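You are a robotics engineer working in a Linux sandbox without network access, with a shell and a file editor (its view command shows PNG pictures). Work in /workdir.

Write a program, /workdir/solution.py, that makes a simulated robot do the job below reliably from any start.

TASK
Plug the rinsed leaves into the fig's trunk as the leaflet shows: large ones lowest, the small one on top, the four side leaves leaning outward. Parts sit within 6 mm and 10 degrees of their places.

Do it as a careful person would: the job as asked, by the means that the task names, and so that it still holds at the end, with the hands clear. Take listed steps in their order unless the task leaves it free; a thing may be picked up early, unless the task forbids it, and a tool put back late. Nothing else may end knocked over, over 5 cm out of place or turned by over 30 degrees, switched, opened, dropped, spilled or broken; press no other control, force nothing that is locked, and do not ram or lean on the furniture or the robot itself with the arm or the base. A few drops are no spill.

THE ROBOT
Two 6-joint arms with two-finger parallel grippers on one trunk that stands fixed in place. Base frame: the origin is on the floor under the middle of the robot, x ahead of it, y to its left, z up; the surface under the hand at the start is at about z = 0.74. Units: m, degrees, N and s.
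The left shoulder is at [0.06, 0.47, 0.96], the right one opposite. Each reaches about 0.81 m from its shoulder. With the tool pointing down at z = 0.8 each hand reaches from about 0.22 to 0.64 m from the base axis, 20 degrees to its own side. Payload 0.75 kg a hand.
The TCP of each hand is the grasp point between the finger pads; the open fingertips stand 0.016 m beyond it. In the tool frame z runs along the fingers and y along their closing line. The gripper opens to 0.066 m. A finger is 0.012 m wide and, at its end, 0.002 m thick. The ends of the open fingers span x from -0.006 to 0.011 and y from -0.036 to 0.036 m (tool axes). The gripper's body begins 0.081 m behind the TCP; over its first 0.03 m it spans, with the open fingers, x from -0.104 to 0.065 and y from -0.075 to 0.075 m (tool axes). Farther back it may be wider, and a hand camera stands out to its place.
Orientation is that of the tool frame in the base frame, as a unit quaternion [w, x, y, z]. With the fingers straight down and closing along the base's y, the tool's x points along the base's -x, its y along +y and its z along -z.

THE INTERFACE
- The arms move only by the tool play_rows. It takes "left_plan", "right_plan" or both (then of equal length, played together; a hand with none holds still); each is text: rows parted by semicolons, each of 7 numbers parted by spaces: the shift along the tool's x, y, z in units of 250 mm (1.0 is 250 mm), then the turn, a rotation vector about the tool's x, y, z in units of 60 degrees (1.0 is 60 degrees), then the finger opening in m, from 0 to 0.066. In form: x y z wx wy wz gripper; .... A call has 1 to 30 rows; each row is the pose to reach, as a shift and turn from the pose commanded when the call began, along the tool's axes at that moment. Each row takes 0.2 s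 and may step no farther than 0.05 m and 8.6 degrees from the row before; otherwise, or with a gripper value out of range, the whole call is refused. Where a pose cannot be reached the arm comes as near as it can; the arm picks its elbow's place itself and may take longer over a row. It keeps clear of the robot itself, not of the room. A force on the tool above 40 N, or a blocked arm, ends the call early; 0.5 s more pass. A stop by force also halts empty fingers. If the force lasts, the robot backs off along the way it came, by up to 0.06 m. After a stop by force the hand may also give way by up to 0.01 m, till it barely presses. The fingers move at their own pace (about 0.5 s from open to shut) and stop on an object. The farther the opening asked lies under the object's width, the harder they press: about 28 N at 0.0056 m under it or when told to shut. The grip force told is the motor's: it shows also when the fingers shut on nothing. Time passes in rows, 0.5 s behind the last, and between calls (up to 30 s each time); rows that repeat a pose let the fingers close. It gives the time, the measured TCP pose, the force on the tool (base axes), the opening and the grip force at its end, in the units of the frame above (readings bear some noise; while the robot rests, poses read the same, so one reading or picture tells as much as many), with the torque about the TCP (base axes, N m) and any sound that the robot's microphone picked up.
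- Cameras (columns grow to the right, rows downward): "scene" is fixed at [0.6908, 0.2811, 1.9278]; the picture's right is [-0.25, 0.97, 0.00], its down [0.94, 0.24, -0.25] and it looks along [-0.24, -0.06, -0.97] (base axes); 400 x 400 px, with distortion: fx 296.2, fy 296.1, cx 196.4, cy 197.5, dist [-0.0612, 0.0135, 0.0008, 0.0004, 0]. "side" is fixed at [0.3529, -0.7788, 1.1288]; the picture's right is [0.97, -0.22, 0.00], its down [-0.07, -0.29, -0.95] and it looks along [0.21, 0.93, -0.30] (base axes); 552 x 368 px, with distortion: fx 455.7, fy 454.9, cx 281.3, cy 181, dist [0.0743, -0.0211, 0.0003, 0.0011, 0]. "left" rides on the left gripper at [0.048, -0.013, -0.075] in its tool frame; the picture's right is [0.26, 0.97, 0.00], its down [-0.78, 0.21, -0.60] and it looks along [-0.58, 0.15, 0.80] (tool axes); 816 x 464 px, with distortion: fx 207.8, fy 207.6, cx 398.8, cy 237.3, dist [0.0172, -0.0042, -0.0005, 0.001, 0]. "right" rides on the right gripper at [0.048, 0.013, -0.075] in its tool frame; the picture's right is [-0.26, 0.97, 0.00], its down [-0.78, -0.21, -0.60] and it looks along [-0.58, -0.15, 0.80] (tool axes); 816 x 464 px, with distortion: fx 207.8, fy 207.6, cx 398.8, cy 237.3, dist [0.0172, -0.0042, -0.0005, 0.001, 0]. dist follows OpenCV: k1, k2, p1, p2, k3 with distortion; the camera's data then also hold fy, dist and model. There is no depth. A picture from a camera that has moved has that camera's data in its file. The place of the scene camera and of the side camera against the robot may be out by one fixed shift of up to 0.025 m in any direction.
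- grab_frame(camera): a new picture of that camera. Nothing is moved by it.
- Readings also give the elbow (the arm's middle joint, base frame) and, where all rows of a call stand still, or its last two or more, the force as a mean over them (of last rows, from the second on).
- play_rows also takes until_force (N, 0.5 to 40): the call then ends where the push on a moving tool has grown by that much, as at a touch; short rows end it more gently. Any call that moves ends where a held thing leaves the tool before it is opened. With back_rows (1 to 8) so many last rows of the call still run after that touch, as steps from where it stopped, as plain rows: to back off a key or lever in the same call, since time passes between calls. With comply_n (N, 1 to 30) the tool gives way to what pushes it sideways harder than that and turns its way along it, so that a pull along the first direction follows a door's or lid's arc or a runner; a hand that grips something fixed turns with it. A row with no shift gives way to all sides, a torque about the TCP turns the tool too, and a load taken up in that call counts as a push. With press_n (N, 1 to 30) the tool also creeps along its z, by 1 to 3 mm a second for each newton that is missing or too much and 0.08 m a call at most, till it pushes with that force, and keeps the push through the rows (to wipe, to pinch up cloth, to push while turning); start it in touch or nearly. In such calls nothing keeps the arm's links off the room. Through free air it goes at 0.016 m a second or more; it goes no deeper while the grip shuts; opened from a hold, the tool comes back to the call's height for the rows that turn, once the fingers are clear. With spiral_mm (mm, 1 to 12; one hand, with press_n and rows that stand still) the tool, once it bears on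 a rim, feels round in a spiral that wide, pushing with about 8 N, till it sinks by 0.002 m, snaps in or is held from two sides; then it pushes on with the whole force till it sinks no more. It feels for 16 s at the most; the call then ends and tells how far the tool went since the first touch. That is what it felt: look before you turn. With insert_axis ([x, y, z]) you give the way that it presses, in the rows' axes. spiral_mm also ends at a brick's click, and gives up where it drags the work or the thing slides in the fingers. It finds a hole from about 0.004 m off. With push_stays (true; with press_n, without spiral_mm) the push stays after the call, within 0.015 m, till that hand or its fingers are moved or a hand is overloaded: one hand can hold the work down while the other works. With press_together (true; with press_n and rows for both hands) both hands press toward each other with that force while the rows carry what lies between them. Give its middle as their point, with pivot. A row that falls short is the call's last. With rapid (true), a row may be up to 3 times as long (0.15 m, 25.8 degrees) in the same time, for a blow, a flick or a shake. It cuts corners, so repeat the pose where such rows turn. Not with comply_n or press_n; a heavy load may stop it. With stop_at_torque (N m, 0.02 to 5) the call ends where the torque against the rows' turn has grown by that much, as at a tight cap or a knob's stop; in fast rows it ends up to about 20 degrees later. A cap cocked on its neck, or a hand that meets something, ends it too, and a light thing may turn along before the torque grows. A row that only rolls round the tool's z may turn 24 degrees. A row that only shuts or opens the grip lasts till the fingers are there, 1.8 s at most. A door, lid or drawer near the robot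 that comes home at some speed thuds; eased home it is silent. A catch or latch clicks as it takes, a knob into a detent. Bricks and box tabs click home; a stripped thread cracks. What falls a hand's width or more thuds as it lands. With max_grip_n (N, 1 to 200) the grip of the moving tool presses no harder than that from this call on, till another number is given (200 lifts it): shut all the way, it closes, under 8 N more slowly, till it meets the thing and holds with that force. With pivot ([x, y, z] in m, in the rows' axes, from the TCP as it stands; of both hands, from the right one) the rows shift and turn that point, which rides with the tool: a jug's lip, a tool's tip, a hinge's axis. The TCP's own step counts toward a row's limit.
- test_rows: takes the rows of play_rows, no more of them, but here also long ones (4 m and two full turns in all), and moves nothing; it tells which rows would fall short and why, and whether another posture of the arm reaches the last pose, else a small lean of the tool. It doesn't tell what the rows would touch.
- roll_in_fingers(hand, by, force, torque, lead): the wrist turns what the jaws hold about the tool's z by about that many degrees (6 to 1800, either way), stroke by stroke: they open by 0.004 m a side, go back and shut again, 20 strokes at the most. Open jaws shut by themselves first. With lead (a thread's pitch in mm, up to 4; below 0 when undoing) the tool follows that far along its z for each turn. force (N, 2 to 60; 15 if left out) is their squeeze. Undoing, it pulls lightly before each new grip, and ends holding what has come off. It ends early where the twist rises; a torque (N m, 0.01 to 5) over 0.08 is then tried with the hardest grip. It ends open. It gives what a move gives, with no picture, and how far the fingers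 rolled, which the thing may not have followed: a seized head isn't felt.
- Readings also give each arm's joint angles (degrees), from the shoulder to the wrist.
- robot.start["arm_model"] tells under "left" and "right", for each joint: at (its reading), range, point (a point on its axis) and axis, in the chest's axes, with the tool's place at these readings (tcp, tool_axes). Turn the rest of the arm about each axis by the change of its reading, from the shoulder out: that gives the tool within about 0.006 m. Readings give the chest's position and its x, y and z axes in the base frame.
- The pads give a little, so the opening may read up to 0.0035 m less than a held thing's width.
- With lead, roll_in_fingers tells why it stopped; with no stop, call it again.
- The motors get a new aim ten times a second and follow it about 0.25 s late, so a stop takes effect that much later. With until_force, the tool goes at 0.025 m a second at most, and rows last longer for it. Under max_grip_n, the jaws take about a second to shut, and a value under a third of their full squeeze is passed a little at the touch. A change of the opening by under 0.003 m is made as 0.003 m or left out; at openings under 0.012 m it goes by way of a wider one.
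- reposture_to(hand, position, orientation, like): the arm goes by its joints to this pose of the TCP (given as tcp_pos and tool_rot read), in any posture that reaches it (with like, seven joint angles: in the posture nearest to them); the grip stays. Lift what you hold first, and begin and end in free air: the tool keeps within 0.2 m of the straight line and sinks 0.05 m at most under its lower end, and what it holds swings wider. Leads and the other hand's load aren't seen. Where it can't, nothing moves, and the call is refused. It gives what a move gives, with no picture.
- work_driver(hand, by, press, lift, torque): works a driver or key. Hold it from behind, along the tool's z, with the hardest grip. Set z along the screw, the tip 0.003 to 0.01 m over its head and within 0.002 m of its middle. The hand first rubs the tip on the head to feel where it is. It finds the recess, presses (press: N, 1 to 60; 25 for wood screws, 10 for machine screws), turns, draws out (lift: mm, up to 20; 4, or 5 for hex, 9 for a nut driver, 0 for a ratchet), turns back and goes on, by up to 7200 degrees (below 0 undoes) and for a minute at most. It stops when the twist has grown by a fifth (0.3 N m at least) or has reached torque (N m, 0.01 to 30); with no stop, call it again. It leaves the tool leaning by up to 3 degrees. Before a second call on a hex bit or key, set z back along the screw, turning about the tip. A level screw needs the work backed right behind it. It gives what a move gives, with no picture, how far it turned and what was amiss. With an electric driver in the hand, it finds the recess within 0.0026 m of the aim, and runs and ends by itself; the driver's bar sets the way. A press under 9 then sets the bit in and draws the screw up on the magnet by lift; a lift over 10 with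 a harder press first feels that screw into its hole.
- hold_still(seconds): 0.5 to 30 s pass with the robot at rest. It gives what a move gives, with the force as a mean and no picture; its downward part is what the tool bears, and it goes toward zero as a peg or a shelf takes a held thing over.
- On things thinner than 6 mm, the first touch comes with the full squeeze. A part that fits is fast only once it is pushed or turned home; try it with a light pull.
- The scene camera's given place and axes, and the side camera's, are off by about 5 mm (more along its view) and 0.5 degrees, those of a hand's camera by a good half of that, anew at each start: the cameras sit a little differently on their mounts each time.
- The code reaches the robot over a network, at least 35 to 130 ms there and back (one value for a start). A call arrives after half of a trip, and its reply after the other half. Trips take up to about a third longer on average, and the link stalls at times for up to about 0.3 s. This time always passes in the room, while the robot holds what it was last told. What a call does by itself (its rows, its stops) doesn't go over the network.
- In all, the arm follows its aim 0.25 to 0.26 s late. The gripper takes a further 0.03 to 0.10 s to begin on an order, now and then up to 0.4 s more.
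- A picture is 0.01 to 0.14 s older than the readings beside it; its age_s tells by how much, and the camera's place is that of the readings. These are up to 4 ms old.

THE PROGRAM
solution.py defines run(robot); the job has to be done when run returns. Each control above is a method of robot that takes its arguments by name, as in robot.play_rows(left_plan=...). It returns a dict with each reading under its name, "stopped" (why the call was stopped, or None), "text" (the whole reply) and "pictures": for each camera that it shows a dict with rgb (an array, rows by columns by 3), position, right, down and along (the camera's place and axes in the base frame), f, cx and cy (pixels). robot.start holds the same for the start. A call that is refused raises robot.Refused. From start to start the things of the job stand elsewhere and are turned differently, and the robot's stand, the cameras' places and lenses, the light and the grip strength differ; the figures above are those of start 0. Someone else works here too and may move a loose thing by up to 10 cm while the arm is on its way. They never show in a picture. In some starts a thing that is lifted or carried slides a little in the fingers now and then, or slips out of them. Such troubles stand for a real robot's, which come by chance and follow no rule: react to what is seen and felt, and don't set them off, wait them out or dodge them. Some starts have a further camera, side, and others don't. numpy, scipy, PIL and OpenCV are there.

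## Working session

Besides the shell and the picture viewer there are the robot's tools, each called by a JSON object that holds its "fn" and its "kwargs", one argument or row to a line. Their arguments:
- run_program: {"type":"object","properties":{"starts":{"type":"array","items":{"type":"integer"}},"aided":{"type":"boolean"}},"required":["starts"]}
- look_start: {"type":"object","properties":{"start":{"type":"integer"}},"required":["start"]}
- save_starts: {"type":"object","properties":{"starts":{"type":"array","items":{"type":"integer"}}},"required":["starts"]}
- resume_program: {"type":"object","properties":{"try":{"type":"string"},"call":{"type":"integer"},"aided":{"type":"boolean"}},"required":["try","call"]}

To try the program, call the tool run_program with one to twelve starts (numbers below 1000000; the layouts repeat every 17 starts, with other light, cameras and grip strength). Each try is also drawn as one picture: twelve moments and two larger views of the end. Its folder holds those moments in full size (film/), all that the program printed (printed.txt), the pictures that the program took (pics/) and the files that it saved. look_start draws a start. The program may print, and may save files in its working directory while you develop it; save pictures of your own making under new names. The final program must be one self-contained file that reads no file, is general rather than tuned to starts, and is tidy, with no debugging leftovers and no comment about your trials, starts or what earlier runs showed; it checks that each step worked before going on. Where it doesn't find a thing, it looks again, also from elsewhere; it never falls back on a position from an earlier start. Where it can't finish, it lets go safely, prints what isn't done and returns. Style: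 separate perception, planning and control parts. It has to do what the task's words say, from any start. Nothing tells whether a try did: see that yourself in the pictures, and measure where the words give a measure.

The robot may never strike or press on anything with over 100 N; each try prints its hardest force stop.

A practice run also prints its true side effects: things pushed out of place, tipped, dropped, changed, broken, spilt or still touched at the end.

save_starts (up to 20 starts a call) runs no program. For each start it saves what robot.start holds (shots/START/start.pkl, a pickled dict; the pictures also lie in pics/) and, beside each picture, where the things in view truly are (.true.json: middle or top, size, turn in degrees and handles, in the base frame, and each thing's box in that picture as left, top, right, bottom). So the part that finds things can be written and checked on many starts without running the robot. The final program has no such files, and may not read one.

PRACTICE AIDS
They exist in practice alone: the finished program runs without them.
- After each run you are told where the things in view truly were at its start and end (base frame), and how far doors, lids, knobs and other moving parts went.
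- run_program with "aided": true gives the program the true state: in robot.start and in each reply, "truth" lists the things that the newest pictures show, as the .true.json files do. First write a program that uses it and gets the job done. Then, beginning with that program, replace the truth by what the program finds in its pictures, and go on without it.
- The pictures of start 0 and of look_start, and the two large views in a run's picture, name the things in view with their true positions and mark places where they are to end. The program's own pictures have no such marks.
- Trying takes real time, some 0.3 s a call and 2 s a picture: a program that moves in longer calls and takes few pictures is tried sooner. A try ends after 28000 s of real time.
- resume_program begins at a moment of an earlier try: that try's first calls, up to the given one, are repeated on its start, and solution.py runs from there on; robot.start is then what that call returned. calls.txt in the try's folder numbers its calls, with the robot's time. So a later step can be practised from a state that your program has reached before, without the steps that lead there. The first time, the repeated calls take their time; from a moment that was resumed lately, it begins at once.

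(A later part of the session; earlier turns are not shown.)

```bash
cd /workdir; cat src/f_arm.py; sed -n 1,250p src/g_work.py
```

```text
# ==================================================================== control: the arms

def tool_pose(reply, name):
    w, x, y, z = reply[name + "_tool_rot"]
    return pose(reply[name + "_tcp_pos"], Rotation.from_quat([x, y, z, w]).as_matrix())


class Arm:
    """Drives one arm along joint paths, aiming past each joint's goal by as much as weight and friction hold it back."""

    FRICTION = np.array([0.11, 0.74, 0.38, 0.15, 0.18, 0.2]) * DEG
    SAG = np.array([0, 2.2, 1.65, 4.6, 1.5, 0]) * DEG  # per metre of lever
    JITTER = np.array([0.1, 0.16, 0.17, 0.22, 0.19, 0.25]) * DEG

    def __init__(self, robot, name, world, arms):
        self.robot, self.name, self.world, self.arms = robot, name, world, arms
        self.hand, self.chain = world.hands[name], Chain(name)
        self.read(robot.start)
        self.aim, self.asked = self.q, self.opening
        self.leads = np.array([-self.FRICTION, self.FRICTION])

    def read(self, reply):
        self.q, self.opening = np.delete(reply[self.name + "_joint angles"], 2) * DEG, reply[self.name + "_width"]
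        self.sharpen(tool_pose(reply, self.name), 0.04 * DEG)

    def sharpen(self, T, doubt):
        """Corrects the joints' readings, which are off by about doubt, by a reading of the tool's pose."""
        weight = 1 / spread(0.1, 0.06)
        J, rest = self.chain.jacobian(self.q) * weight[:, None], step_of(inv(self.chain.tool(self.q)) @ T)
        self.q = self.q + np.linalg.solve(J.T @ J + np.eye(6) / doubt ** 2, J.T @ (rest * weight))
        self.world.note_arm(self.name, self.q, self.opening)

    def call(self, control, **arguments):
        """Calls one of the robot's controls, and reads both arms from its reply."""
        try:
            reply = getattr(self.robot, control)(**arguments)
        except self.robot.Refused as refusal:
            raise Trouble(f"the {self.name} arm refused a move: {refusal}") from None
        for arm in self.arms.values():
            arm.read(reply)
        return reply

    def play(self, aims, opening=None):
        """Plays one row for each aim of the joints."""
        self.asked = self.asked if opening is None else opening
        for first in range(0, len(aims), 30):
            batch, start = aims[first:first + 30], inv(self.chain.tool(self.aim))
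            steps = [step_of(start @ self.chain.tool(q)) / spread(250, 60) for q in batch]
            rows = ";".join(" ".join(f"{value:.6f}" for value in (*step, self.asked)) for step in steps)
            reply = self.call("play_rows", **{self.name + "_plan": rows})
            self.aim = batch[-1]
            if reply["stopped"] or "short" in reply["text"]:
                self.aim = self.q
                raise Trouble(f"the {self.name} arm was stopped: {reply['stopped'] or 'it fell short'}")

    def reposture(self, T):
        q = self.chain.joints(T)
        x, y, z, w = Rotation.from_matrix(T[:3, :3]).as_quat().tolist()
        self.call("reposture_to", hand=self.name, position=T[:3, 3].tolist(), orientation=[w, x, y, z],
                  like=np.insert(q / DEG, 2, 0).tolist())
        self.aim = q

    def sag(self, q):
        T, axes, points = self.chain.links(q)
        return self.SAG * np.cross(axes, backed(T, 0.1)[:3, 3] - points)[:, 2]

    def follow(self, path, pace, opening=None, free=True):
        """Moves through postures by at most pace a row. A move through free air refines the friction estimates."""
        start, last, way, aims = self.q, self.q, np.zeros(6), [self.aim]
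        for q in path:
            way = np.where(np.abs(q - last) > 0.03 * DEG, np.sign(q - last), way)
            lead = self.leads.mean(0) + way * (self.leads[1] - self.leads[0]) / 2
            first, goal = last + lead + self.sag(last), q + lead + self.sag(q)
            aims += self.rows(aims[-1], first, 30 * MM) + self.rows(first, goal, pace)
            last = q
        self.play(aims[1:] + aims[-1:] * 2, opening)
        if free:
            if np.greater(gap(self.chain.tool(last), self.chain.tool(self.q)), (18 * MM, 4 * DEG)).any():
                raise Trouble(f"the {self.name} arm is being held back")
            lag = np.clip(last - self.q, -0.6 * DEG, 0.6 * DEG) * (way != 0)
            usual = np.array([-self.FRICTION, self.FRICTION])
            self.leads = np.clip(self.leads + lag * np.where([way < 0, way > 0], 0.25, 0.15), usual - DEG, usual + DEG)

    def rows(self, start, goal, pace):
        """Aims from start to goal, so many that no row is longer than pace or turns by much."""
        samples = [self.chain.tool(q) for q in np.linspace(start, goal, 6)]
        shift, turn = 5 * np.max([gap(A, B) for A, B in zip(samples, samples[1:])], 0)
        count = int(np.ceil(max(shift / pace, turn / min(7.5 * DEG, pace / MM * 0.3 * DEG + DEG)) - 1e-3))
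        return list(np.linspace(start, goal, count + 1)[1:])

    def posture(self, T):
        if self.chain.leeway(q := self.hand.joints(T)) < -4 * DEG:
            raise Trouble(f"the {self.name} arm cannot reach that far")
        return q

    def glide(self, T, pace=10 * MM, opening=None, free=True):
        """Moves the hand along a straight line."""
        start = self.hand.pose
        count = int(max(np.divide(gap(start, T), (25 * MM, 8 * DEG)))) + 1
        path = [self.posture(between(start, T, (k + 1) / count)) for k in range(count)]
        if np.abs(np.diff([self.q, *path], axis=0)).max() > 60 * DEG:
            raise Trouble(f"the {self.name} wrist would have to turn over")
        self.follow(path, pace, opening, free)

    def settle(self, T, point, tolerance, tries=8):
        """Trims a point of the hand, and its axes, with as few joints as will do. Returns whether it had to."""
        for attempt in range(tries):
            now = self.hand.pose
            turn = np.kron(np.eye(2), now[:3, :3]) @ adjoint(pose(-point)) / tolerance[:, None]
            error = turn @ step_of(inv(now) @ T)
            if length(error) < 1:
                return attempt > 0
            J, options = turn @ self.chain.jacobian(self.q), []
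            for moving in np.array(list(itertools.product((0, 1), repeat=6))[1:]):
                change = np.linalg.solve((J * moving).T @ (J * moving) + np.eye(6) / (8 * DEG) ** 2, (J * moving).T @ error)
                rest = length(error - J @ change)
                options.append((max(rest, 0.8), rest ** 2 + np.sum((J * moving * self.JITTER) ** 2), tuple(change)))
            self.follow([self.q + min(options)[2]], 10 * MM)
        return True

    def dipped(self, q, point, way):
        """The posture q after the shoulder alone has lowered a point of the hand by this way."""
        arm = apply(self.hand.links(q)[0], point) - self.chain.shoulder
        return q + np.eye(6)[1] * way / (arm @ rot(UP * self.chain.sign * q[0]) @ AHEAD)

    def holds(self):
        return self.asked == 0 and 2.5 * MM < self.opening < 14 * MM

    def grip(self, opening):
        self.play([self.aim] * 4, opening)


# ==================================================================== control: the job

class Worker:
    """Does the job step by step, and checks each step with the cameras and the fingers."""

    MOST_STEPS, MOST_TRIES = 50, 12  # in all, and for one thing

    def __init__(self, robot):
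        self.robot, self.world = robot, World()
        self.arms, self.mounts = {}, {}
        self.home = None  # where the pot stood before it was carried off
        self.tries, self.setbacks = collections.Counter(), 0  # for each thing; failed steps in a row, with no leaf taken up or lost
        for name, camera in self.world.cameras.items():
            T = Picture(robot.start["pictures"][name]).pose
            if name in HANDS:
                self.arms[name] = Arm(robot, name, self.world, self.arms)
                self.mounts[name] = inv(tool_pose(robot.start, name)) @ T
                self.world.place(camera, self.world.hands[name], self.mounts[name], spread(3, 0.4))
            else:
                self.world.place(camera, None, T, spread(15, 0.6))

    # ---------------------------------------------------------------- looking

    def picture(self, name):
        picture = Picture(self.robot.grab_frame(camera=name)["pictures"][name])
        if name in HANDS:
            self.arms[name].sharpen(picture.pose @ inv(self.mounts[name]), 0.2 * DEG)
            for body in (self.world.hands[name], *self.world.riders(self.world.hands[name])):
                self.world.loosen(body, spread(0.2, 0.15))
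        return picture

    def look(self, name, *bodies, **terms):
        """Corrects the estimates of the bodies by a new picture. Returns those that it showed."""
        picture = self.picture(name)
        return [body for body in bodies if self.world.fit(name, picture, body, **terms)]

    def watch(self, names, *bodies, **terms):
        """Looks at the bodies with these cameras; each must show in one of them."""
        hands, seen = self.world.hands, []
        for name in names:
            others = [hands[other] for other in names if other != name and self.world.pot not in bodies]
            seen += self.look(name, *bodies, *others, **terms)
        for body in bodies:
            if body not in seen:
                raise Trouble(f"the {body.name} is not where it was expected")

    def view(self, name, points, nearest, **wishes):
        """Brings an empty hand to where its camera sees these points. Returns whether there is such a place."""
        if self.world.riders(self.world.hands[name]) or (T := plan_view(self.world, name, points, nearest, **wishes)) is None:
            return False
        path = Room(self.world, name, WIDE).route(self.arms[name].q, self.arms[name].posture(T))
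        if path:
            self.arms[name].follow(path, 30 * MM, WIDE)
        return bool(path)

    def check_hold(self, leaf):
        """Looks how a leaf sits in the fingers, since it may have slid on the way."""
        name = self.world.holder(leaf)
        if self.world.fit(name, picture := self.picture(name), leaf) is False:
            self.world.seek_in_hand(name, picture, leaf)

    def set_up(self):
        """Finds out from its own fingers how each camera sits, and brings the hands out of the way."""
        for name, arm in self.arms.items():
            for opening in (WIDE, NARROW):
                arm.grip(opening)
                self.look(name, arm.hand, least=0.5)
        waiting = list(HANDS)
        for shift in np.array([[0, 0, 0], [0, 0, 0], [0, 0, 50], [40, 0, 0], [40, 0, 80]]) * MM:
            for name in list(waiting):
                with contextlib.suppress(Trouble):
                    self.arms[name].reposture(pose(shift) @ rest_pose(name))
                    waiting.remove(name)
        if waiting:
            raise Trouble(f"the {waiting[0]} arm cannot take up its working posture")

    def survey(self):
        """Checks that the pot and the blocks are where they were, and seeks them where they are not."""
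        world, picture = self.world, self.picture("scene")
        bodies = [world.pot] + [block for block in world.blocks if block not in world.lost or world.riders(block)]
        if missing := [body for body in bodies if body in world.lost or world.fit("scene", picture, body, 0.55) is False]:
            if any([self.rest(name) for name in HANDS]):
                picture = self.picture("scene")
        for body in missing:
            if body not in world.lost and world.fit("scene", picture, body, 0.55):
                continue
            if not world.seek("scene", picture, body, [[0.5, 0]], [0.27, 0.5]) and (body is world.pot or world.riders(body)):
                self.search(body)
        if np.isinf(world.limit):
            world.limit = max(body.pose[0, 3] for body in bodies) + 0.13
            middle = np.mean([block.pose[1, 3] for block in world.blocks])
            for leaf in world.leaves:
                leaf.hand = "left" if leaf.parent.pose[1, 3] > middle else "right"

    def search(self, body, spots=()):
        """Seeks a lost thing with the hand cameras: first at these spots, then all over the table."""
        world, fallen = self.world, body in self.world.leaves
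        for x, y, *_ in [*spots, *itertools.product((0.45, 0.28, 0.6), (0, 0.2, -0.2, 0.38, -0.38))]:
            spot = np.array([x, y, TABLE + 15 * MM])
            for name in HANDS if y > 0 else HANDS[::-1]:
                if self.view(name, corners(spot, [40 * MM, 40 * MM, 0]), 0.19 if fallen else 0.36, pitches=(45, 85)):
                    picture = self.picture(name)
                    centres, reach = (world.greenery(name, picture)[1][:4], 0.04) if fallen else ([spot], 0.13)
                    if world.seek(name, picture, body, centres, [reach, reach]):
                        return
                    self.rest(name)
                    break
        raise Trouble(f"the {body.name} is nowhere to be seen")

    def find_fallen(self, leaf):
        """Finds a fallen leaf roughly from above, and then exactly with a hand camera that sees it from the side."""
        world, picture = self.world, self.picture("scene")
        world.lose(leaf)
        spots = world.greenery("scene", picture)[1]
        if world.seek("scene", picture, leaf, spots[:12], [0.04, 0.04]):
            rough, points = leaf.pose, apply(leaf.pose, np.r_[[-UP * PEG], midrib_of(leaf.size, [0, 0.5, 1])[0] * MM])
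            world.lose(leaf)
            for name in (HANDS if rough[1, 3] > 0 else HANDS[::-1]) * 2:
                if self.view(name, points, 0.18, pitches=(35, 85), across=unit(points[-1] - points[0])):
                    if world.seek(name, self.picture(name), leaf, [points[2]], [0.03, 0.03], [rough]):
                        return
                    self.rest(name)
        self.search(leaf, spots[:3])

    # ---------------------------------------------------------------- moving

    def travel(self, name, T, opening=None):
        """Moves a hand through free air; the other hand makes way if it has to."""
        arm, other = self.arms[name], other_hand(name)
        goal = arm.posture(T)
        for last_try in (False, True):
            room = Room(self.world, name, opening)
            path = room.route(arm.q, goal) if room.clearance(goal) > (MM if last_try else 12 * MM) else None
            if path:
                return arm.follow(path, 30 * MM, opening)
            if not last_try and not self.world.riders(self.world.hands[other]):
                self.rest(other)
        raise Trouble(f"there is no free way for the {name} arm")

    def rest(self, name):
        """Brings a hand out of the way. Returns whether it had to move."""
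        arm = self.arms[name]
        if np.less(gap(arm.hand.pose, rest_pose(name)), (40 * MM, 15 * DEG)).all():
            return False
        path = Room(self.world, name).route(arm.q, arm.posture(rest_pose(name)))
        if not path:
            raise Trouble(f"there is no free way back for the {name} arm")
        arm.follow(path, 30 * MM)
        return True

    def take(self, name, body, G, opening, cameras, landmark):
        """Brings the fingers round a body at the grip G, guided by pictures of a landmark, and shuts them."""
        arm = self.arms[name]
        self.travel(name, backed(body.pose @ G, STANDOFF), opening)
        for way in (35 * MM, 16 * MM, 0):
            self.watch(cameras, landmark, least=0.5 if way > 20 * MM else 0.4, afar=way > 20 * MM)
            arm.glide(backed(body.pose @ G, way))
            arm.settle(backed(body.pose @ G, way), PAD, spread(2, 2.5))
        for _ in range(3):
            self.watch(cameras, landmark, least=0.3)
            if not arm.settle(body.pose @ G, PAD, spread(1.3, 1.8)):
                break
        arm.grip(0)
        if not arm.holds():
            self.let_go(name, opening, STANDOFF)
            if body in self.world.leaves and not self.world.holder(body) and not self.look(name, body, least=0.5):
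                self.world.lose(body)
            raise Trouble(f"the {name} hand missed the {body.name}")
        self.world.place(body, arm.hand, inv(arm.hand.pose) @ body.pose, spread(1.5, 3))

    def let_go(self, name, opening, way):
        arm = self.arms[name]
        T = arm.hand.pose
        arm.grip(opening)
        arm.glide(backed(T, way / 2), 6 * MM)
        arm.glide(backed(T, way))

    def withdraw(self, name):
        """Gets a hand out of wherever a failed step has left it."""
        world, arm = self.world, self.arms[name]
        for leaf in world.riders(arm.hand):
            if not arm.holds():
                world.lose(leaf)
        if not world.riders(arm.hand) and arm.asked < NARROW:
            arm.grip(NARROW)
        room, T = Room(world, name), arm.hand.pose
        if room.least([T]) < 15 * MM:
            ways = [[backed(T, way * MM) for way in (8, 20, 35, 60)], [raised(T, way * MM) for way in (8, 20, 30, 45)],
                    [raised(T, 20 * MM), *(backed(raised(T, 30 * MM), way * MM) for way in (0, 20, 60))]]
            ways = [way for way in ways if arm.hand.ease(way) > 0]
            for goal in max(ways, key=lambda way: sum(min(room.least([T]), 10 * MM) for T in way), default=[])[1::2]:
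                arm.glide(goal, 6 * MM, free=False)
        self.rest(name)
        arm.reposture(rest_pose(name))

    def recover(self):
        for name in sorted(HANDS, key=lambda name: len(self.world.riders(self.world.hands[name]))) * 2:
            with contextlib.suppress(Trouble):
                self.withdraw(name)

    # ---------------------------------------------------------------- the steps of the job

    def carry_pot(self, holds, goal):
        """Lifts the pot a little by its top socket, and sets it down at the goal."""
        world, pot = self.world, self.world.pot
        _, (_, name, G) = plan_carrying(world, holds, goal)
        arm = self.arms[name]
        self.rest(other_hand(name))
        self.take(name, pot, G, AJAR, [name], pot)
        self.home = pot.pose if self.home is None else self.home
        start, goal = arm.hand.pose, goal @ inv(pot.local)
        try:
            for rise in np.arange(16, 44, 4) * MM:
                arm.glide(raised(start, rise), free=False)
                if arm.hand.pose[2, 3] > start[2, 3] + 2 * MM:
                    break
            arm.glide(raised(goal, rise), 8 * MM, free=False)
            arm.glide(raised(arm.hand.pose, start[2, 3] - arm.hand.pose[2, 3] - 2 * MM), 4 * MM, free=False)
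        finally:
            world.stand(pot, pot.pose, 6, 4)
            self.let_go(name, AJAR, STANDOFF)
        self.watch([name], pot, least=0.5)

    def bring_pot_near(self, waiting):
        """Carries the pot, if need be, to where the arms reach the sockets of these leaves, or of the first few."""
        world, pot = self.world, self.world.pot
        for leaves in (waiting[:count] for count in range(len(waiting), 0, -1)):
            if (present := workability(world, leaves, pot.pose)) > 0.4:
                return
            holds = pot_holds(world)
            merit, goal = plan_workplace(world, leaves, pot.pose if self.home is None else self.home, holds)
            if merit > (0.5 if leaves[1:] else max(present, 0)):
                return self.carry_pot(holds, goal)

    def draw(self, leaf, G):
        """Draws a leaf out of its block with this grip."""
        world, name, arm, block, hole = self.world, leaf.hand, self.arms[leaf.hand], leaf.parent, leaf.local
        self.take(name, leaf, G, NARROW + 4 * MM, [name], block)
        start = arm.hand.pose
        arm.glide(raised(start, PEG + 15 * MM), 5 * MM)
        picture = self.picture(name)
        world.fit(name, picture, leaf)
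        if world.fit(name, picture, block) is False and arm.holds():
            arm.glide(start, 4 * MM, free=False)
            world.place(leaf, block, hole, spread(0, 0))
            world.stand(block, block.pose, 8, 8)
            self.let_go(name, NARROW + 4 * MM, STANDOFF)
            raise Trouble(f"the {leaf.name} did not come out of its hole")
```

```bash
cd /workdir; sed -n 250,520p src/g_work.py
```

```text
    def pick_up(self, leaf):
        """Picks a leaf up from wherever it lies, with either hand; one that lies badly is shoved elsewhere first."""
        world = self.world
        if not leaf.parent:
            self.find_fallen(leaf)
        merit, option = plan_picking(world, leaf)
        if not leaf.parent and (merit < 0.1 or self.setbacks >= 3) and (shove := plan_shoving(world, leaf))[0] > 0:
            return self.shove(leaf, *shove[1][1:])
        if merit <= 0:
            raise Trouble(f"the {leaf.name} lies out of reach")
        _, name, G, plugger = option
        self.take(name, leaf, G, NARROW + 4 * MM, [name], leaf)
        leaf.hand = plugger
        self.arms[name].glide(raised(self.arms[name].hand.pose, 50 * MM), 6 * MM)
        world.loosen(leaf, spread(2, 8))
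        self.check_hold(leaf)

    def shove(self, leaf, name, T, way):
        """Shoves a leaf along the table with the fingertips."""
        arm = self.arms[name]
        self.travel(name, raised(T, STANDOFF), NARROW)
        self.look(name, leaf, least=0.5)
        self.world.lose(leaf)
        arm.glide(T, 6 * MM, free=False)
        arm.glide(pose(way) @ T, 5 * MM, free=False)
        arm.glide(raised(pose(way) @ T, STANDOFF))
        self.rest(name)

    def lay_down(self, leaf):
        """Lays a leaf on the table, or lets go of it where it is if there is no way there."""
        world, name = self.world, self.world.holder(leaf)
        with contextlib.suppress(Trouble):
            merit, T = plan_laying(world, leaf)
            if merit > 0:
                self.travel(name, raised(T, STANDOFF))
                self.arms[name].glide(T)
        world.place(leaf, None, leaf.pose, spread(10, 20))
        with contextlib.suppress(Trouble):
            self.arms[name].grip(AJAR)

    def hand_over(self, leaf, grips):
        """Passes a leaf to the other hand, which takes it with one of these grips unless it has slid on the way."""
        giver = self.world.holder(leaf)
        if not grips:
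            self.lay_down(leaf)
            raise Trouble(f"the grip on the {leaf.name} left no room for the other hand")
        merit, option = plan_meeting(self.world, leaf, giver, grips)
        if merit <= 0:
            raise Trouble(f"there is no room to pass the {leaf.name} from hand to hand")
        self.travel(giver, option[0] @ inv(leaf.local))
        self.check_hold(leaf)
        if gap(option[0], leaf.pose)[1] > 20 * DEG or not sharing(leaf, [option[1]]):
            return
        self.take(other_hand(giver), leaf, option[1], NARROW + 2 * MM, HANDS, leaf)
        self.let_go(giver, NARROW + 4 * MM, STANDOFF)
        self.watch(HANDS, leaf)

    def regrip(self, leaf, seats):
        """Passes a leaf to and fro until the hand that is to plug it in has a grip that serves. Returns the seat."""
        world, pot = self.world, self.world.pot
        for _ in range(8):
            if world.holder(leaf) != leaf.hand:
                wanted = [(merit, G) for merit, G in plugging_grips(leaf.size) if sharing(leaf, [G])]
                merit, option = plan_plugging(world, leaf, seats, pot.pose, wanted, []) if wanted else (0, None)
                self.hand_over(leaf, [option[2]] if merit > 0 else sharing(leaf, [G for _, G in DRAWING_GRIPS]))
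                continue
            seat = max(seats, key=lambda seat: grip_merit(world, leaf, seat))
            if grip_merit(world, leaf, seat) > 0.2:
                return seat
            self.hand_over(leaf, sharing(leaf, PEG_GRIPS[0]) or sharing(leaf, PEG_GRIPS[1]))
        raise Trouble(f"no grip on the {leaf.name} serves for plugging it in")

    def line_up(self, leaf, seat):
        """Carries a leaf over its socket and has the other hand watch. Returns the cameras that see the socket."""
        world, pot, name, helper = self.world, self.world.pot, leaf.hand, other_hand(leaf.hand)
        self.travel(name, plugging_poses(pot.pose @ seat @ inv(leaf.local))[0])
        for way, rise in ((25 * MM, 12 * MM), (0, 8 * MM)):
            self.watch([name], pot, least=0.5, afar=way > 0)
            self.check_hold(leaf)
            if grip_merit(world, leaf, seat) <= 0:
                raise Trouble(f"the grip on the {leaf.name} no longer serves")
            self.arms[name].glide(backed(raised(pot.pose @ seat @ inv(leaf.local), PEG + rise), way))
        mouth = apply(pot.pose @ seat, corners([0, 0, 4 * MM], [3 * MM, 3 * MM, 10 * MM]))
        across = unit(mouth.mean(0) - world.cameras[name].pose[:3, 3])
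        helped = any(self.view(helper, mouth, nearest, across=across) for nearest in (0.12, 0.12, 0.18, 0.18, 0.24))
        return [name, helper] if helped else [name]

    def enter(self, leaf, seat, cameras):
        """Dips the peg into the socket's mouth; after misses it aims off against them, and along a widening spiral."""
        world, pot, arm = self.world, self.world.pot, self.arms[leaf.hand]

        def tip():
            return apply(inv(pot.pose @ seat) @ leaf.pose, -UP * PEG)

        bias = np.zeros(3)
        for misses in range(9):
            spiral = rot(UP * misses * 137 * DEG) @ AHEAD * max(misses - 2, 0) ** 0.5 * MM
            for _ in range(3):
                self.watch(cameras, pot, leaf)
                point, aim = apply(leaf.local, -UP * PEG), pot.pose @ seat @ pose(bias + spiral + UP * PEG) @ inv(leaf.local)
                poised = arm.dipped(arm.posture(aim), point, -np.clip(tip()[2], 3 * MM, 4.5 * MM))
                if not arm.settle(arm.hand.links(poised)[0], point, spread([0.75, 0.75, 2.5], 3)):
                    break
            arm.follow([arm.dipped(arm.q, point, tip()[2] + 7 * MM)], 3 * MM, free=False)
            world.loosen(pot, spread([1, 1, 0.1], 0.4))
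            world.loosen(leaf, spread(0.4, 1.5))
            self.watch(cameras, pot, leaf)
            if tip()[2] < -1.5 * MM and length(tip()[:2]) < 2.5 * MM:
                return
            bias = np.clip(0.7 * bias - 0.5 * (tip() - spiral), -1.5 * MM, 1.5 * MM) * [1, 1, 0]
            arm.follow([arm.dipped(arm.q, point, tip()[2] - 5 * MM)], 5 * MM, free=False)
        raise Trouble(f"the peg of the {leaf.name} does not find its socket")

    def push_home(self, leaf, seat, cameras):
        """Pushes a peg that has entered its socket all the way down, lets go, and looks how the leaf sits."""
        world, pot, arm = self.world, self.world.pot, self.arms[leaf.hand]
        goal = pot.pose @ seat @ inv(leaf.local)
        for push in (3, 8, 14):
            arm.glide(raised(goal, -push * MM), 3 * MM, free=False)
            if arm.hand.pose[2, 3] < goal[2, 3] + 1.2 * MM:
                break
        arm.glide(arm.hand.pose)
        world.place(leaf, pot, seat, spread([0.4, 0.4, 3], 3))
        world.stand(pot, pot.pose, 2, 2)
        self.let_go(leaf.hand, NARROW, STANDOFF)
        if not [name for name in cameras if leaf in self.look(name, pot, leaf, least=0.5)]:
            self.inspect([leaf])

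    def inspect(self, leaves):
        """Looks at leaves on the trunk from up to three places each; one that shows from none of them has fallen."""
        world, pot = self.world, self.world.pot
        for leaf in leaves:
            points = apply(leaf.pose, leaf.shape.cloud[::40])
            for name in (leaf.hand, other_hand(leaf.hand), leaf.hand):
                if self.view(name, points, 0.18) and leaf in self.look(name, pot, leaf, least=0.5):
                    break
            else:
                if not self.look("scene", leaf, least=0.5):
                    world.lose(leaf)

    def plant(self, leaf):
        """Does what is still needed to get a leaf into its socket."""
        world, pot = self.world, self.world.pot
        if leaf.parent is pot:
            seat = world.seat_of(leaf)
            merit, option = plan_plugging(world, leaf, [seat], pot.pose, away=[])
            if merit <= 0:
                raise Trouble(f"the {leaf.name} sits badly and is out of reach")
            self.take(leaf.hand, leaf, option[2], NARROW, [leaf.hand], pot)
            return self.push_home(leaf, seat, [leaf.hand])
        if not leaf.parent:
            return self.pick_up(leaf)
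        waiting = [leaf] + [other for other in self.pending() if other is not leaf and other.parent is not pot]
        self.bring_pot_near(waiting)
        merit, seats = plan_seats(world, [other for other in waiting if other.size == leaf.size], pot.pose)
        seats = seats[:1] if seats[1:] and merit > 0.2 else free_seats(world, leaf.size)
        if leaf.parent in world.blocks:
            merit, option = plan_drawing(world, leaf, pot.pose, seats)
            if merit <= 0:
                return self.pick_up(leaf)
            self.draw(leaf, option[1])
        seat = self.regrip(leaf, seats)
        cameras = self.line_up(leaf, seat)
        self.enter(leaf, seat, cameras)
        self.push_home(leaf, seat, cameras)

    def push_pot(self, name, T, way):
        """Pushes the pot along the table, cradled between the tips of the open fingers."""
        world, pot, arm = self.world, self.world.pot, self.arms[name]
        held = inv(pot.pose) @ T
        self.rest(other_hand(name))
        self.travel(name, backed(T, STANDOFF), WIDE)
        for distance in (30 * MM, 8 * MM):
            self.watch([name], pot, least=0.5, afar=distance > 20 * MM)
            arm.glide(backed(pot.pose @ held, distance))
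        start = arm.hand.pose
        try:
            arm.glide(pose(way) @ pot.pose @ held, 5 * MM, free=False)
        finally:
            world.stand(pot, pose(arm.hand.pose[:3, 3] - start[:3, 3] - unit(way) * 8 * MM) @ pot.pose, 6, 8)
        arm.glide(backed(arm.hand.pose, STANDOFF))
        self.watch([name], pot, least=0.5)

    def put_pot_back(self):
        """Pushes the pot toward its first place; it is carried where it has to be turned as well."""
        world = self.world
        if astray(world.pot.pose, self.home)[1] < 15 * DEG and (push := plan_push(world, self.home)):
            return self.push_pot(*push)
        holds = pot_holds(world)
        merit, goal = plan_workplace(world, [], self.home, holds)
        if merit <= 0:
            raise Trouble("the pot can be neither pushed nor carried back")
        self.carry_pot(holds, goal)

    def undone(self):
        return [leaf for leaf in self.world.leaves if not self.world.is_seated(leaf)]

    def pending(self):
        return [leaf for leaf in self.undone() if self.tries[leaf] < self.MOST_TRIES]

    def pot_is_back(self):
        return self.home is None or np.less(astray(self.world.pot.pose, self.home), (40 * MM, 22 * DEG)).all()

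    def advance(self):
        """Does the next step of the job. Returns whether nothing was left to do."""
        world = self.world
        self.survey()
        held = world.held()
        if held and (held not in self.pending() or self.setbacks >= 3):
            self.lay_down(held)
            self.recover()
        elif self.pending():
            leaf = held or self.pending()[0]
            self.tries[leaf] += 1
            self.plant(leaf)
        elif not self.pot_is_back() and self.tries[world.pot] < self.MOST_TRIES:
            self.tries[world.pot] += 1
            self.put_pot_back()
        else:
            for name in HANDS:
                self.rest(name)
            seen = self.look("scene", *world.riders(world.pot), least=0.5)
            self.inspect([leaf for leaf in world.riders(world.pot) if leaf not in seen or leaf in self.undone()])
            return not self.pending()
        return False

    def leave(self):
        """Lays down whatever is still in a hand, and brings the hands clear."""
        for leaf in filter(self.world.holder, self.world.leaves):
            self.lay_down(leaf)
        self.recover()

    def work(self):
        self.set_up()
        for _ in range(self.MOST_STEPS):
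            held = self.world.held()
            try:
                if self.advance():
                    return
                self.setbacks = 0
            except (Trouble, np.linalg.LinAlgError) as trouble:
                print(f"Trying again: {trouble}.")
                self.recover()
                self.setbacks = self.setbacks + 1 if self.world.held() is held else 0


def run(robot):
    worker = Worker(robot)
    try:
        worker.work()
    except Trouble as trouble:
        print(f"Giving up: {trouble}.")
    finally:
        worker.leave()
        for leaf in worker.undone():
            print(f"Not done: the {leaf.name} is not plugged in.")
        if not worker.pot_is_back():
            print("Not done: the pot is not back at its place.")
```

{"fn": "run_program", "kwargs": {
  "starts": [68,69,70,71,72,73]
}}

```text
start 68: the program ran to its end; ended at 548 s after 275 calls; force stops 0; side effects: none; picture: runs/032_start68/film.png
truly, at the start (base frame, m): potted fig trunk middle [0.593, -0.051, 0.829], turned -85.0 degrees; medium fig leaf middle [0.523, 0.287, 0.8], turned 10.0 degrees; small fig leaf middle [0.518, 0.18, 0.801], turned 10.0 degrees; large fig leaf middle [0.579, 0.084, 0.795], turned 10.0 degrees; large fig leaf middle [0.521, -0.212, 0.795], turned 1.0 degrees; medium fig leaf middle [0.501, -0.318, 0.8], turned 1.0 degrees; drying block middle [0.504, 0.178, 0.751], turned -80.0 degrees; drying block middle [0.463, -0.266, 0.751], turned -89.0 degrees
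truly, at the end (base frame, m): potted fig trunk middle [0.558, -0.031, 0.829], turned -77.0 degrees; medium fig leaf middle [0.523, 0.287, 0.8], turned 10.0 degrees; small fig leaf middle [0.518, 0.18, 0.801], turned 10.0 degrees; large fig leaf middle [0.579, 0.084, 0.795], turned 10.0 degrees; large fig leaf middle [0.521, -0.213, 0.795], turned 1.0 degrees; medium fig leaf middle [0.318, -0.169, 0.769], turned 122.0 degrees; drying block middle [0.463, -0.266, 0.751], turned -89.0 degrees; drying block middle [0.504, 0.178, 0.751], turned -80.0 degrees
#19 DROP medium leaf of the short block [ 0.47 -0.3   0.9 ]
#33 DROP medium leaf of the short block [ 0.32 -0.14  0.99]
#44 DROP medium leaf of the short block [ 0.4  -0.25  0.82]
#53 DROP medium leaf of the short block [ 0.37 -0.2   0.84]
#63 DROP medium leaf of the short block [ 0.38 -0.22  0.83]
#72 DROP medium leaf of the short block [ 0.44 -0.18  0.84]
#82 DROP medium leaf of the short block [ 0.31 -0.15  0.8 ]
#82 drops 7
#82 undone ['large leaf of the long block', 'large leaf of the short block', 'medium leaf of the long block', 'medium leaf of the short block', 'small leaf of the long block'] back True [40.  8.] END calls 275 pics 82 t 547.7 real 558 cpu 129

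start 69: the program ran to its end; ended at 750 s after 348 calls; force stops 0; side effects: none; picture: runs/032_start69/film.png
truly, at the start (base frame, m): potted fig trunk middle [0.585, -0.07, 0.829], turned -76.0 degrees; medium fig leaf middle [0.498, 0.267, 0.8], turned 18.0 degrees; small fig leaf middle [0.508, 0.16, 0.801], turned 18.0 degrees; large fig leaf middle [0.582, 0.073, 0.795], turned 18.0 degrees; large fig leaf middle [0.479, -0.225, 0.795], turned 20.0 degrees; medium fig leaf middle [0.494, -0.331, 0.8], turned 20.0 degrees; drying block middle [0.442, -0.294, 0.751], turned -70.0 degrees; drying block middle [0.494, 0.156, 0.751], turned -72.0 degrees
truly, at the end (base frame, m): potted fig trunk middle [0.561, -0.044, 0.829], turned -80.0 degrees; medium fig leaf middle [0.498, 0.267, 0.8], turned 18.0 degrees; small fig leaf middle [0.508, 0.16, 0.801], turned 18.0 degrees; large fig leaf middle [0.582, 0.073, 0.795], turned 18.0 degrees; large fig leaf middle [0.479, -0.224, 0.795], turned 20.0 degrees; medium fig leaf middle [0.197, 0.058, 0.769], turned -87.0 degrees; drying block middle [0.443, -0.294, 0.751], turned -70.0 degrees; drying block middle [0.494, 0.156, 0.751], turned -72.0 degrees
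#16 DROP medium leaf of the short block [ 0.5  -0.36  0.89]
#27 DROP medium leaf of the short block [ 0.51 -0.47  0.9 ]
#38 DROP medium leaf of the short block [ 0.55 -0.37  0.85]
#49 DROP medium leaf of the short block [ 0.63 -0.35  0.89]
#59 DROP medium leaf of the short block [ 0.61 -0.32  0.84]
#96 DROP medium leaf of the short block [0.2  0.   0.95]
#99 Trying again: the medium leaf of the short block lies out of reach
#102 Trying again: the medium leaf of the short block lies out of reach
#105 Trying again: the medium leaf of the short block lies out of reach
#108 Trying again: the medium leaf of the short block lies out of reach
#111 Trying again: the medium leaf of the short block lies out of reach
#114 Trying again: the medium leaf of the short block lies out of reach
#117 Trying again: the medium leaf of the short block lies out of reach
#117 GAVE UP after drop 6
#117 drops 6
#117 undone ['large leaf of the long block', 'large leaf of the short block', 'medium leaf of the long block', 'medium leaf of the short block', 'small leaf of the long block'] back True [35.  4.] END calls 348 pics 117 t 750.2 real 826 cpu 292

start 70: the program ran to its end; ended at 765 s after 424 calls; force stops 0; side effects: fig large a is still touched; picture: runs/032_start70/film.png
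truly, at the start (base frame, m): potted fig trunk middle [0.595, -0.037, 0.829], turned -77.0 degrees; medium fig leaf middle [0.443, 0.304, 0.8], turned 9.0 degrees; small fig leaf middle [0.437, 0.197, 0.801], turned 9.0 degrees; large fig leaf middle [0.498, 0.1, 0.795], turned 9.0 degrees; large fig leaf middle [0.482, -0.195, 0.795], turned 19.0 degrees; medium fig leaf middle [0.496, -0.301, 0.8], turned 19.0 degrees; drying block middle [0.444, -0.264, 0.751], turned -71.0 degrees; drying block middle [0.423, 0.194, 0.751], turned -81.0 degrees
truly, at the end (base frame, m): potted fig trunk middle [0.504, -0.013, 0.829], turned -45.0 degrees; medium fig leaf middle [0.443, 0.305, 0.8], turned 9.0 degrees; small fig leaf middle [0.436, 0.2, 0.801], turned 9.0 degrees; large fig leaf middle [0.16, -0.131, 0.793], turned 127.0 degrees; large fig leaf middle [0.482, -0.195, 0.795], turned 19.0 degrees; medium fig leaf middle [0.496, -0.301, 0.8], turned 19.0 degrees; drying block middle [0.423, 0.196, 0.751], turned -81.0 degrees; drying block middle [0.444, -0.264, 0.751], turned -71.0 degrees
#19 DROP large leaf of the long block [0.46 0.08 0.95]
#51 DROP large leaf of the long block [0.32 0.06 1.04]
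#77 DROP large leaf of the long block [0.39 0.02 0.97]
#98 DROP large leaf of the long block [0.4  0.13 0.92]
#119 DROP large leaf of the long block [0.38 0.09 0.93]
#143 DROP large leaf of the long block [0.3  0.12 0.93]
#164 DROP large leaf of the long block [ 0.23 -0.01  1.15]
#164 drops 7
#164 undone ['large leaf of the long block', 'large leaf of the short block', 'medium leaf of the long block', 'medium leaf of the short block', 'small leaf of the long block'] back False [95. 33.] END calls 424 pics 164 t 764.5 real 880 cpu 208

start 71: the program ran to its end; ended at 313 s after 144 calls; force stops 0; side effects: none; picture: runs/032_start71/film.png
truly, at the start (base frame, m): potted fig trunk middle [0.611, -0.035, 0.829], turned -116.0 degrees; medium fig leaf middle [0.594, 0.34, 0.8], turned -31.0 degrees; small fig leaf middle [0.52, 0.262, 0.801], turned -31.0 degrees; large fig leaf middle [0.503, 0.15, 0.795], turned -31.0 degrees; large fig leaf middle [0.571, -0.225, 0.795], turned 24.0 degrees; medium fig leaf middle [0.596, -0.329, 0.8], turned 24.0 degrees
truly, at the end (base frame, m): potted fig trunk middle [0.549, 0.027, 0.829], turned -154.0 degrees; medium fig leaf middle [0.594, 0.339, 0.8], turned -32.0 degrees; small fig leaf middle [0.644, 0.302, 0.755], turned -9.0 degrees; large fig leaf middle [0.501, 0.149, 0.795], turned -32.0 degrees; large fig leaf middle [0.571, -0.225, 0.795], turned 24.0 degrees; medium fig leaf middle [0.596, -0.329, 0.8], turned 24.0 degrees; drying block middle [0.506, 0.269, 0.751], turned -122.0 degrees; drying block middle [0.54, -0.297, 0.751], turned -66.0 degrees
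#17 DROP small leaf of the long block [0.53 0.34 0.94]
#20 Trying again: the small leaf of the long block lies out of reach
#23 Trying again: the small leaf of the long block lies out of reach
#26 Trying again: the small leaf of the long block lies out of reach
#29 Trying again: the small leaf of the long block lies out of reach
#32 Trying again: the small leaf of the long block lies out of reach
#35 Trying again: the small leaf of the long block lies out of reach
#38 Trying again: the small leaf of the long block lies out of reach
#38 GAVE UP after drop 1
#38 drops 1
#38 undone ['large leaf of the long block', 'large leaf of the short block', 'medium leaf of the long block', 'medium leaf of the short block', 'small leaf of the long block'] back False [89. 37.] END calls 144 pics 38 t 313.1 real 310 cpu 72

start 72: the program ran to its end; ended at 588 s after 315 calls; force stops 0; side effects: none; picture: runs/032_start72/film.png
truly, at the start (base frame, m): potted fig trunk middle [0.605, -0.067, 0.829], turned -124.0 degrees; medium fig leaf middle [0.534, 0.294, 0.8], turned -10.0 degrees; small fig leaf middle [0.494, 0.194, 0.801], turned -10.0 degrees; large fig leaf middle [0.52, 0.083, 0.795], turned -10.0 degrees; large fig leaf middle [0.564, -0.269, 0.795], turned -28.0 degrees; medium fig leaf middle [0.496, -0.352, 0.8], turned -28.0 degrees; drying block middle [0.488, -0.288, 0.751], turned -118.0 degrees
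truly, at the end (base frame, m): potted fig trunk middle [0.449, 0.013, 0.829], turned -130.0 degrees; medium fig leaf middle [0.535, 0.294, 0.8], turned -10.0 degrees; small fig leaf middle [0.494, 0.196, 0.801], turned -10.0 degrees; large fig leaf middle [0.232, 0.062, 0.745], turned 47.0 degrees; large fig leaf middle [0.564, -0.269, 0.795], turned -28.0 degrees; medium fig leaf middle [0.496, -0.352, 0.8], turned -28.0 degrees; drying block middle [0.48, 0.197, 0.751], turned -100.0 degrees; drying block middle [0.488, -0.288, 0.751], turned -118.0 degrees
#16 DROP large leaf of the long block [0.5  0.13 0.89]
#41 DROP large leaf of the long block [0.31 0.02 0.93]
#61 DROP large leaf of the long block [0.34 0.06 1.02]
#62 DROP large leaf of the long block [0.37 0.2  1.11]
#71 DROP large leaf of the long block [0.37 0.01 0.93]
#81 DROP large leaf of the long block [0.29 0.03 0.85]
#104 DROP large leaf of the long block [0.38 0.08 1.02]
#104 drops 7
#104 undone ['large leaf of the long block', 'large leaf of the short block', 'medium leaf of the long block', 'medium leaf of the short block', 'small leaf of the long block'] back False [179.   6.] END calls 315 pics 104 t 587.5 real 617 cpu 116

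start 73: the program ran to its end; ended at 988 s after 464 calls; force stops 0; side effects: none; picture: runs/032_start73/film.png
truly, at the start (base frame, m): potted fig trunk middle [0.622, -0.096, 0.829], turned -90.0 degrees; medium fig leaf middle [0.449, 0.302, 0.8], turned 16.0 degrees; small fig leaf middle [0.456, 0.195, 0.801], turned 16.0 degrees; large fig leaf middle [0.527, 0.106, 0.795], turned 16.0 degrees; large fig leaf middle [0.495, -0.252, 0.795], turned -1.0 degrees; medium fig leaf middle [0.472, -0.357, 0.8], turned -1.0 degrees; drying block middle [0.436, -0.304, 0.751], turned -91.0 degrees; drying block middle [0.442, 0.191, 0.751], turned -74.0 degrees
truly, at the end (base frame, m): potted fig trunk middle [0.518, -0.012, 0.829], turned -90.0 degrees; medium fig leaf middle [0.319, -0.057, 0.744], turned 167.0 degrees; small fig leaf middle [0.456, 0.195, 0.801], turned 16.0 degrees; large fig leaf middle [0.527, 0.106, 0.795], turned 16.0 degrees; large fig leaf middle [0.504, -0.262, 0.796], turned -6.0 degrees; medium fig leaf middle [0.474, -0.363, 0.8], turned -6.0 degrees; drying block middle [0.442, 0.191, 0.751], turned -74.0 degrees; drying block middle [0.441, -0.307, 0.751], turned -96.0 degrees
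#16 DROP medium leaf of the long block [0.47 0.35 0.94]
#42 DROP medium leaf of the long block [ 0.3  -0.    0.97]
#52 DROP medium leaf of the long block [ 0.3  -0.04  0.85]
#56 Trying again: the medium leaf of the long block is not where it was expected
#60 Trying again: the medium leaf of the long block is not where it was expected
#65 Trying again: the medium leaf of the long block is not where it was expected
#80 DROP medium leaf of the long block [ 0.31 -0.08  0.87]
#97 DROP medium leaf of the long block [ 0.39 -0.12  1.2 ]
#123 DROP medium leaf of the long block [ 0.4  -0.03  0.97]
#162 DROP medium leaf of the long block [ 0.37 -0.05  0.89]
#162 drops 7
#162 undone ['large leaf of the long block', 'large leaf of the short block', 'medium leaf of the long block', 'medium leaf of the short block', 'small leaf of the long block'] back False [138.   0.] END calls 464 pics 162 t 988.3 real 1031 cpu 311
```

```bash
cd /workdir; grep -n "shove" runs/032_start*/trace.txt | head -20; for s in 69 71; do tail -25 runs/032_start$s/trace.txt | cut -c1-170; done; cat tmp/d4.py
```

```text
runs/032_start73/trace.txt:309:[c198 t482 r539 cpu186] shove medium leaf of the long block left
 [c337 t709 r798 cpu281] view left
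   #117 l sees medium leaf: True n155 s0.94 m0 [-0.2  0.   0.   0.2  0.3  0.1]
Trying again: the medium leaf of the short block lies out of reach
[c339 t728 r817 cpu292] recover 
 [c339 t728 r817 cpu292] withdraw left
 [c339 t728 r817 cpu292] rest left
 [c341 t745 r824 cpu292] withdraw right
 [c341 t745 r824 cpu292] rest right
 [c342 t746 r824 cpu292] withdraw left
 [c342 t746 r824 cpu292] rest left
 [c343 t746 r824 cpu292] withdraw right
 [c343 t746 r824 cpu292] rest right
GAVE UP after drop 6
drops 6
[c344 t747 r824 cpu292] leave 
[c344 t747 r824 cpu292] recover 
 [c344 t747 r824 cpu292] withdraw left
 [c344 t747 r824 cpu292] rest left
 [c345 t748 r825 cpu292] withdraw right
 [c345 t748 r825 cpu292] rest right
 [c346 t749 r825 cpu292] withdraw left
 [c346 t749 r825 cpu292] rest left
 [c347 t749 r826 cpu292] withdraw right
 [c347 t749 r826 cpu292] rest right
undone ['large leaf of the long block', 'large leaf of the short block', 'medium leaf of the long block', 'medium leaf of the short block', 'small leaf of the long block'
 [c133 t288 r289 cpu67] view left
   #38 l sees small leaf : True n132 s0.89 m0 [ 0.4 -0.4 -1.   1.   0.7  0.5]
Trying again: the small leaf of the long block lies out of reach
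[c135 t296 r302 cpu72] recover 
 [c135 t296 r302 cpu72] withdraw left
 [c135 t296 r302 cpu72] rest left
 [c137 t308 r307 cpu72] withdraw right
 [c137 t308 r307 cpu72] rest right
 [c138 t309 r308 cpu72] withdraw left
 [c138 t309 r308 cpu72] rest left
 [c139 t309 r308 cpu72] withdraw right
 [c139 t309 r308 cpu72] rest right
GAVE UP after drop 1
drops 1
[c140 t310 r309 cpu72] leave 
[c140 t310 r309 cpu72] recover 
 [c140 t310 r309 cpu72] withdraw left
 [c140 t310 r309 cpu72] rest left
 [c141 t311 r309 cpu72] withdraw right
 [c141 t311 r309 cpu72] rest right
 [c142 t312 r309 cpu72] withdraw left
 [c142 t312 r309 cpu72] rest left
 [c143 t312 r310 cpu72] withdraw right
 [c143 t312 r310 cpu72] rest right
undone ['large leaf of the long block', 'large leaf of the short block', 'medium leaf of the long block', 'medium leaf of the short block', 'small leaf of the long block'
exec(open('/workdir/dev/show.py').read().split("if __name__")[0])
for run,n in (('31:61',70),('31:61',111),('31:62',41),('31:64',95),('31:65',60),('31:65',65),('31:67',20),('29:47',None),('29:46',None)):
    L={e['n']:e for e in load(run)['log']}
    es=[L[n]] if n else [e for e in L.values() if e['fits'] and e['name']!='scene' and e['fits'][-1][1] and e['fits'][0][0] in e['state']['lost']][-9::3]
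    for e in es:
        while 'after' not in e or 'leaf' not in e['fits'][-1][0]: e=L[e['n']-1]
        W,by=world_at(e,'after'); leaf=by[e['fits'][-1][0]]; W.lost.discard(leaf); W.limit=L[8]['state']['b'][[b.name for b in W.bodies].index('pot')][1][0,3]+.13
        t=time.time(); m,o=plan_picking(W,leaf); t1=time.time(); m2,o2=plan_shoving(W,leaf)
        print(run,e['n'],leaf.size,'mid',apply(leaf.pose,leaf.shape.cloud.mean(0)).round(2),'stem',leaf.pose[:3,3].round(2),'pick %.2f shove %.2f'%(m,m2),o2 and (o2[1],ap(o2[2]),(o2[3]*1e3).round()),'t %.0f %.0f'%(t1-t,time.time()-t1))
```

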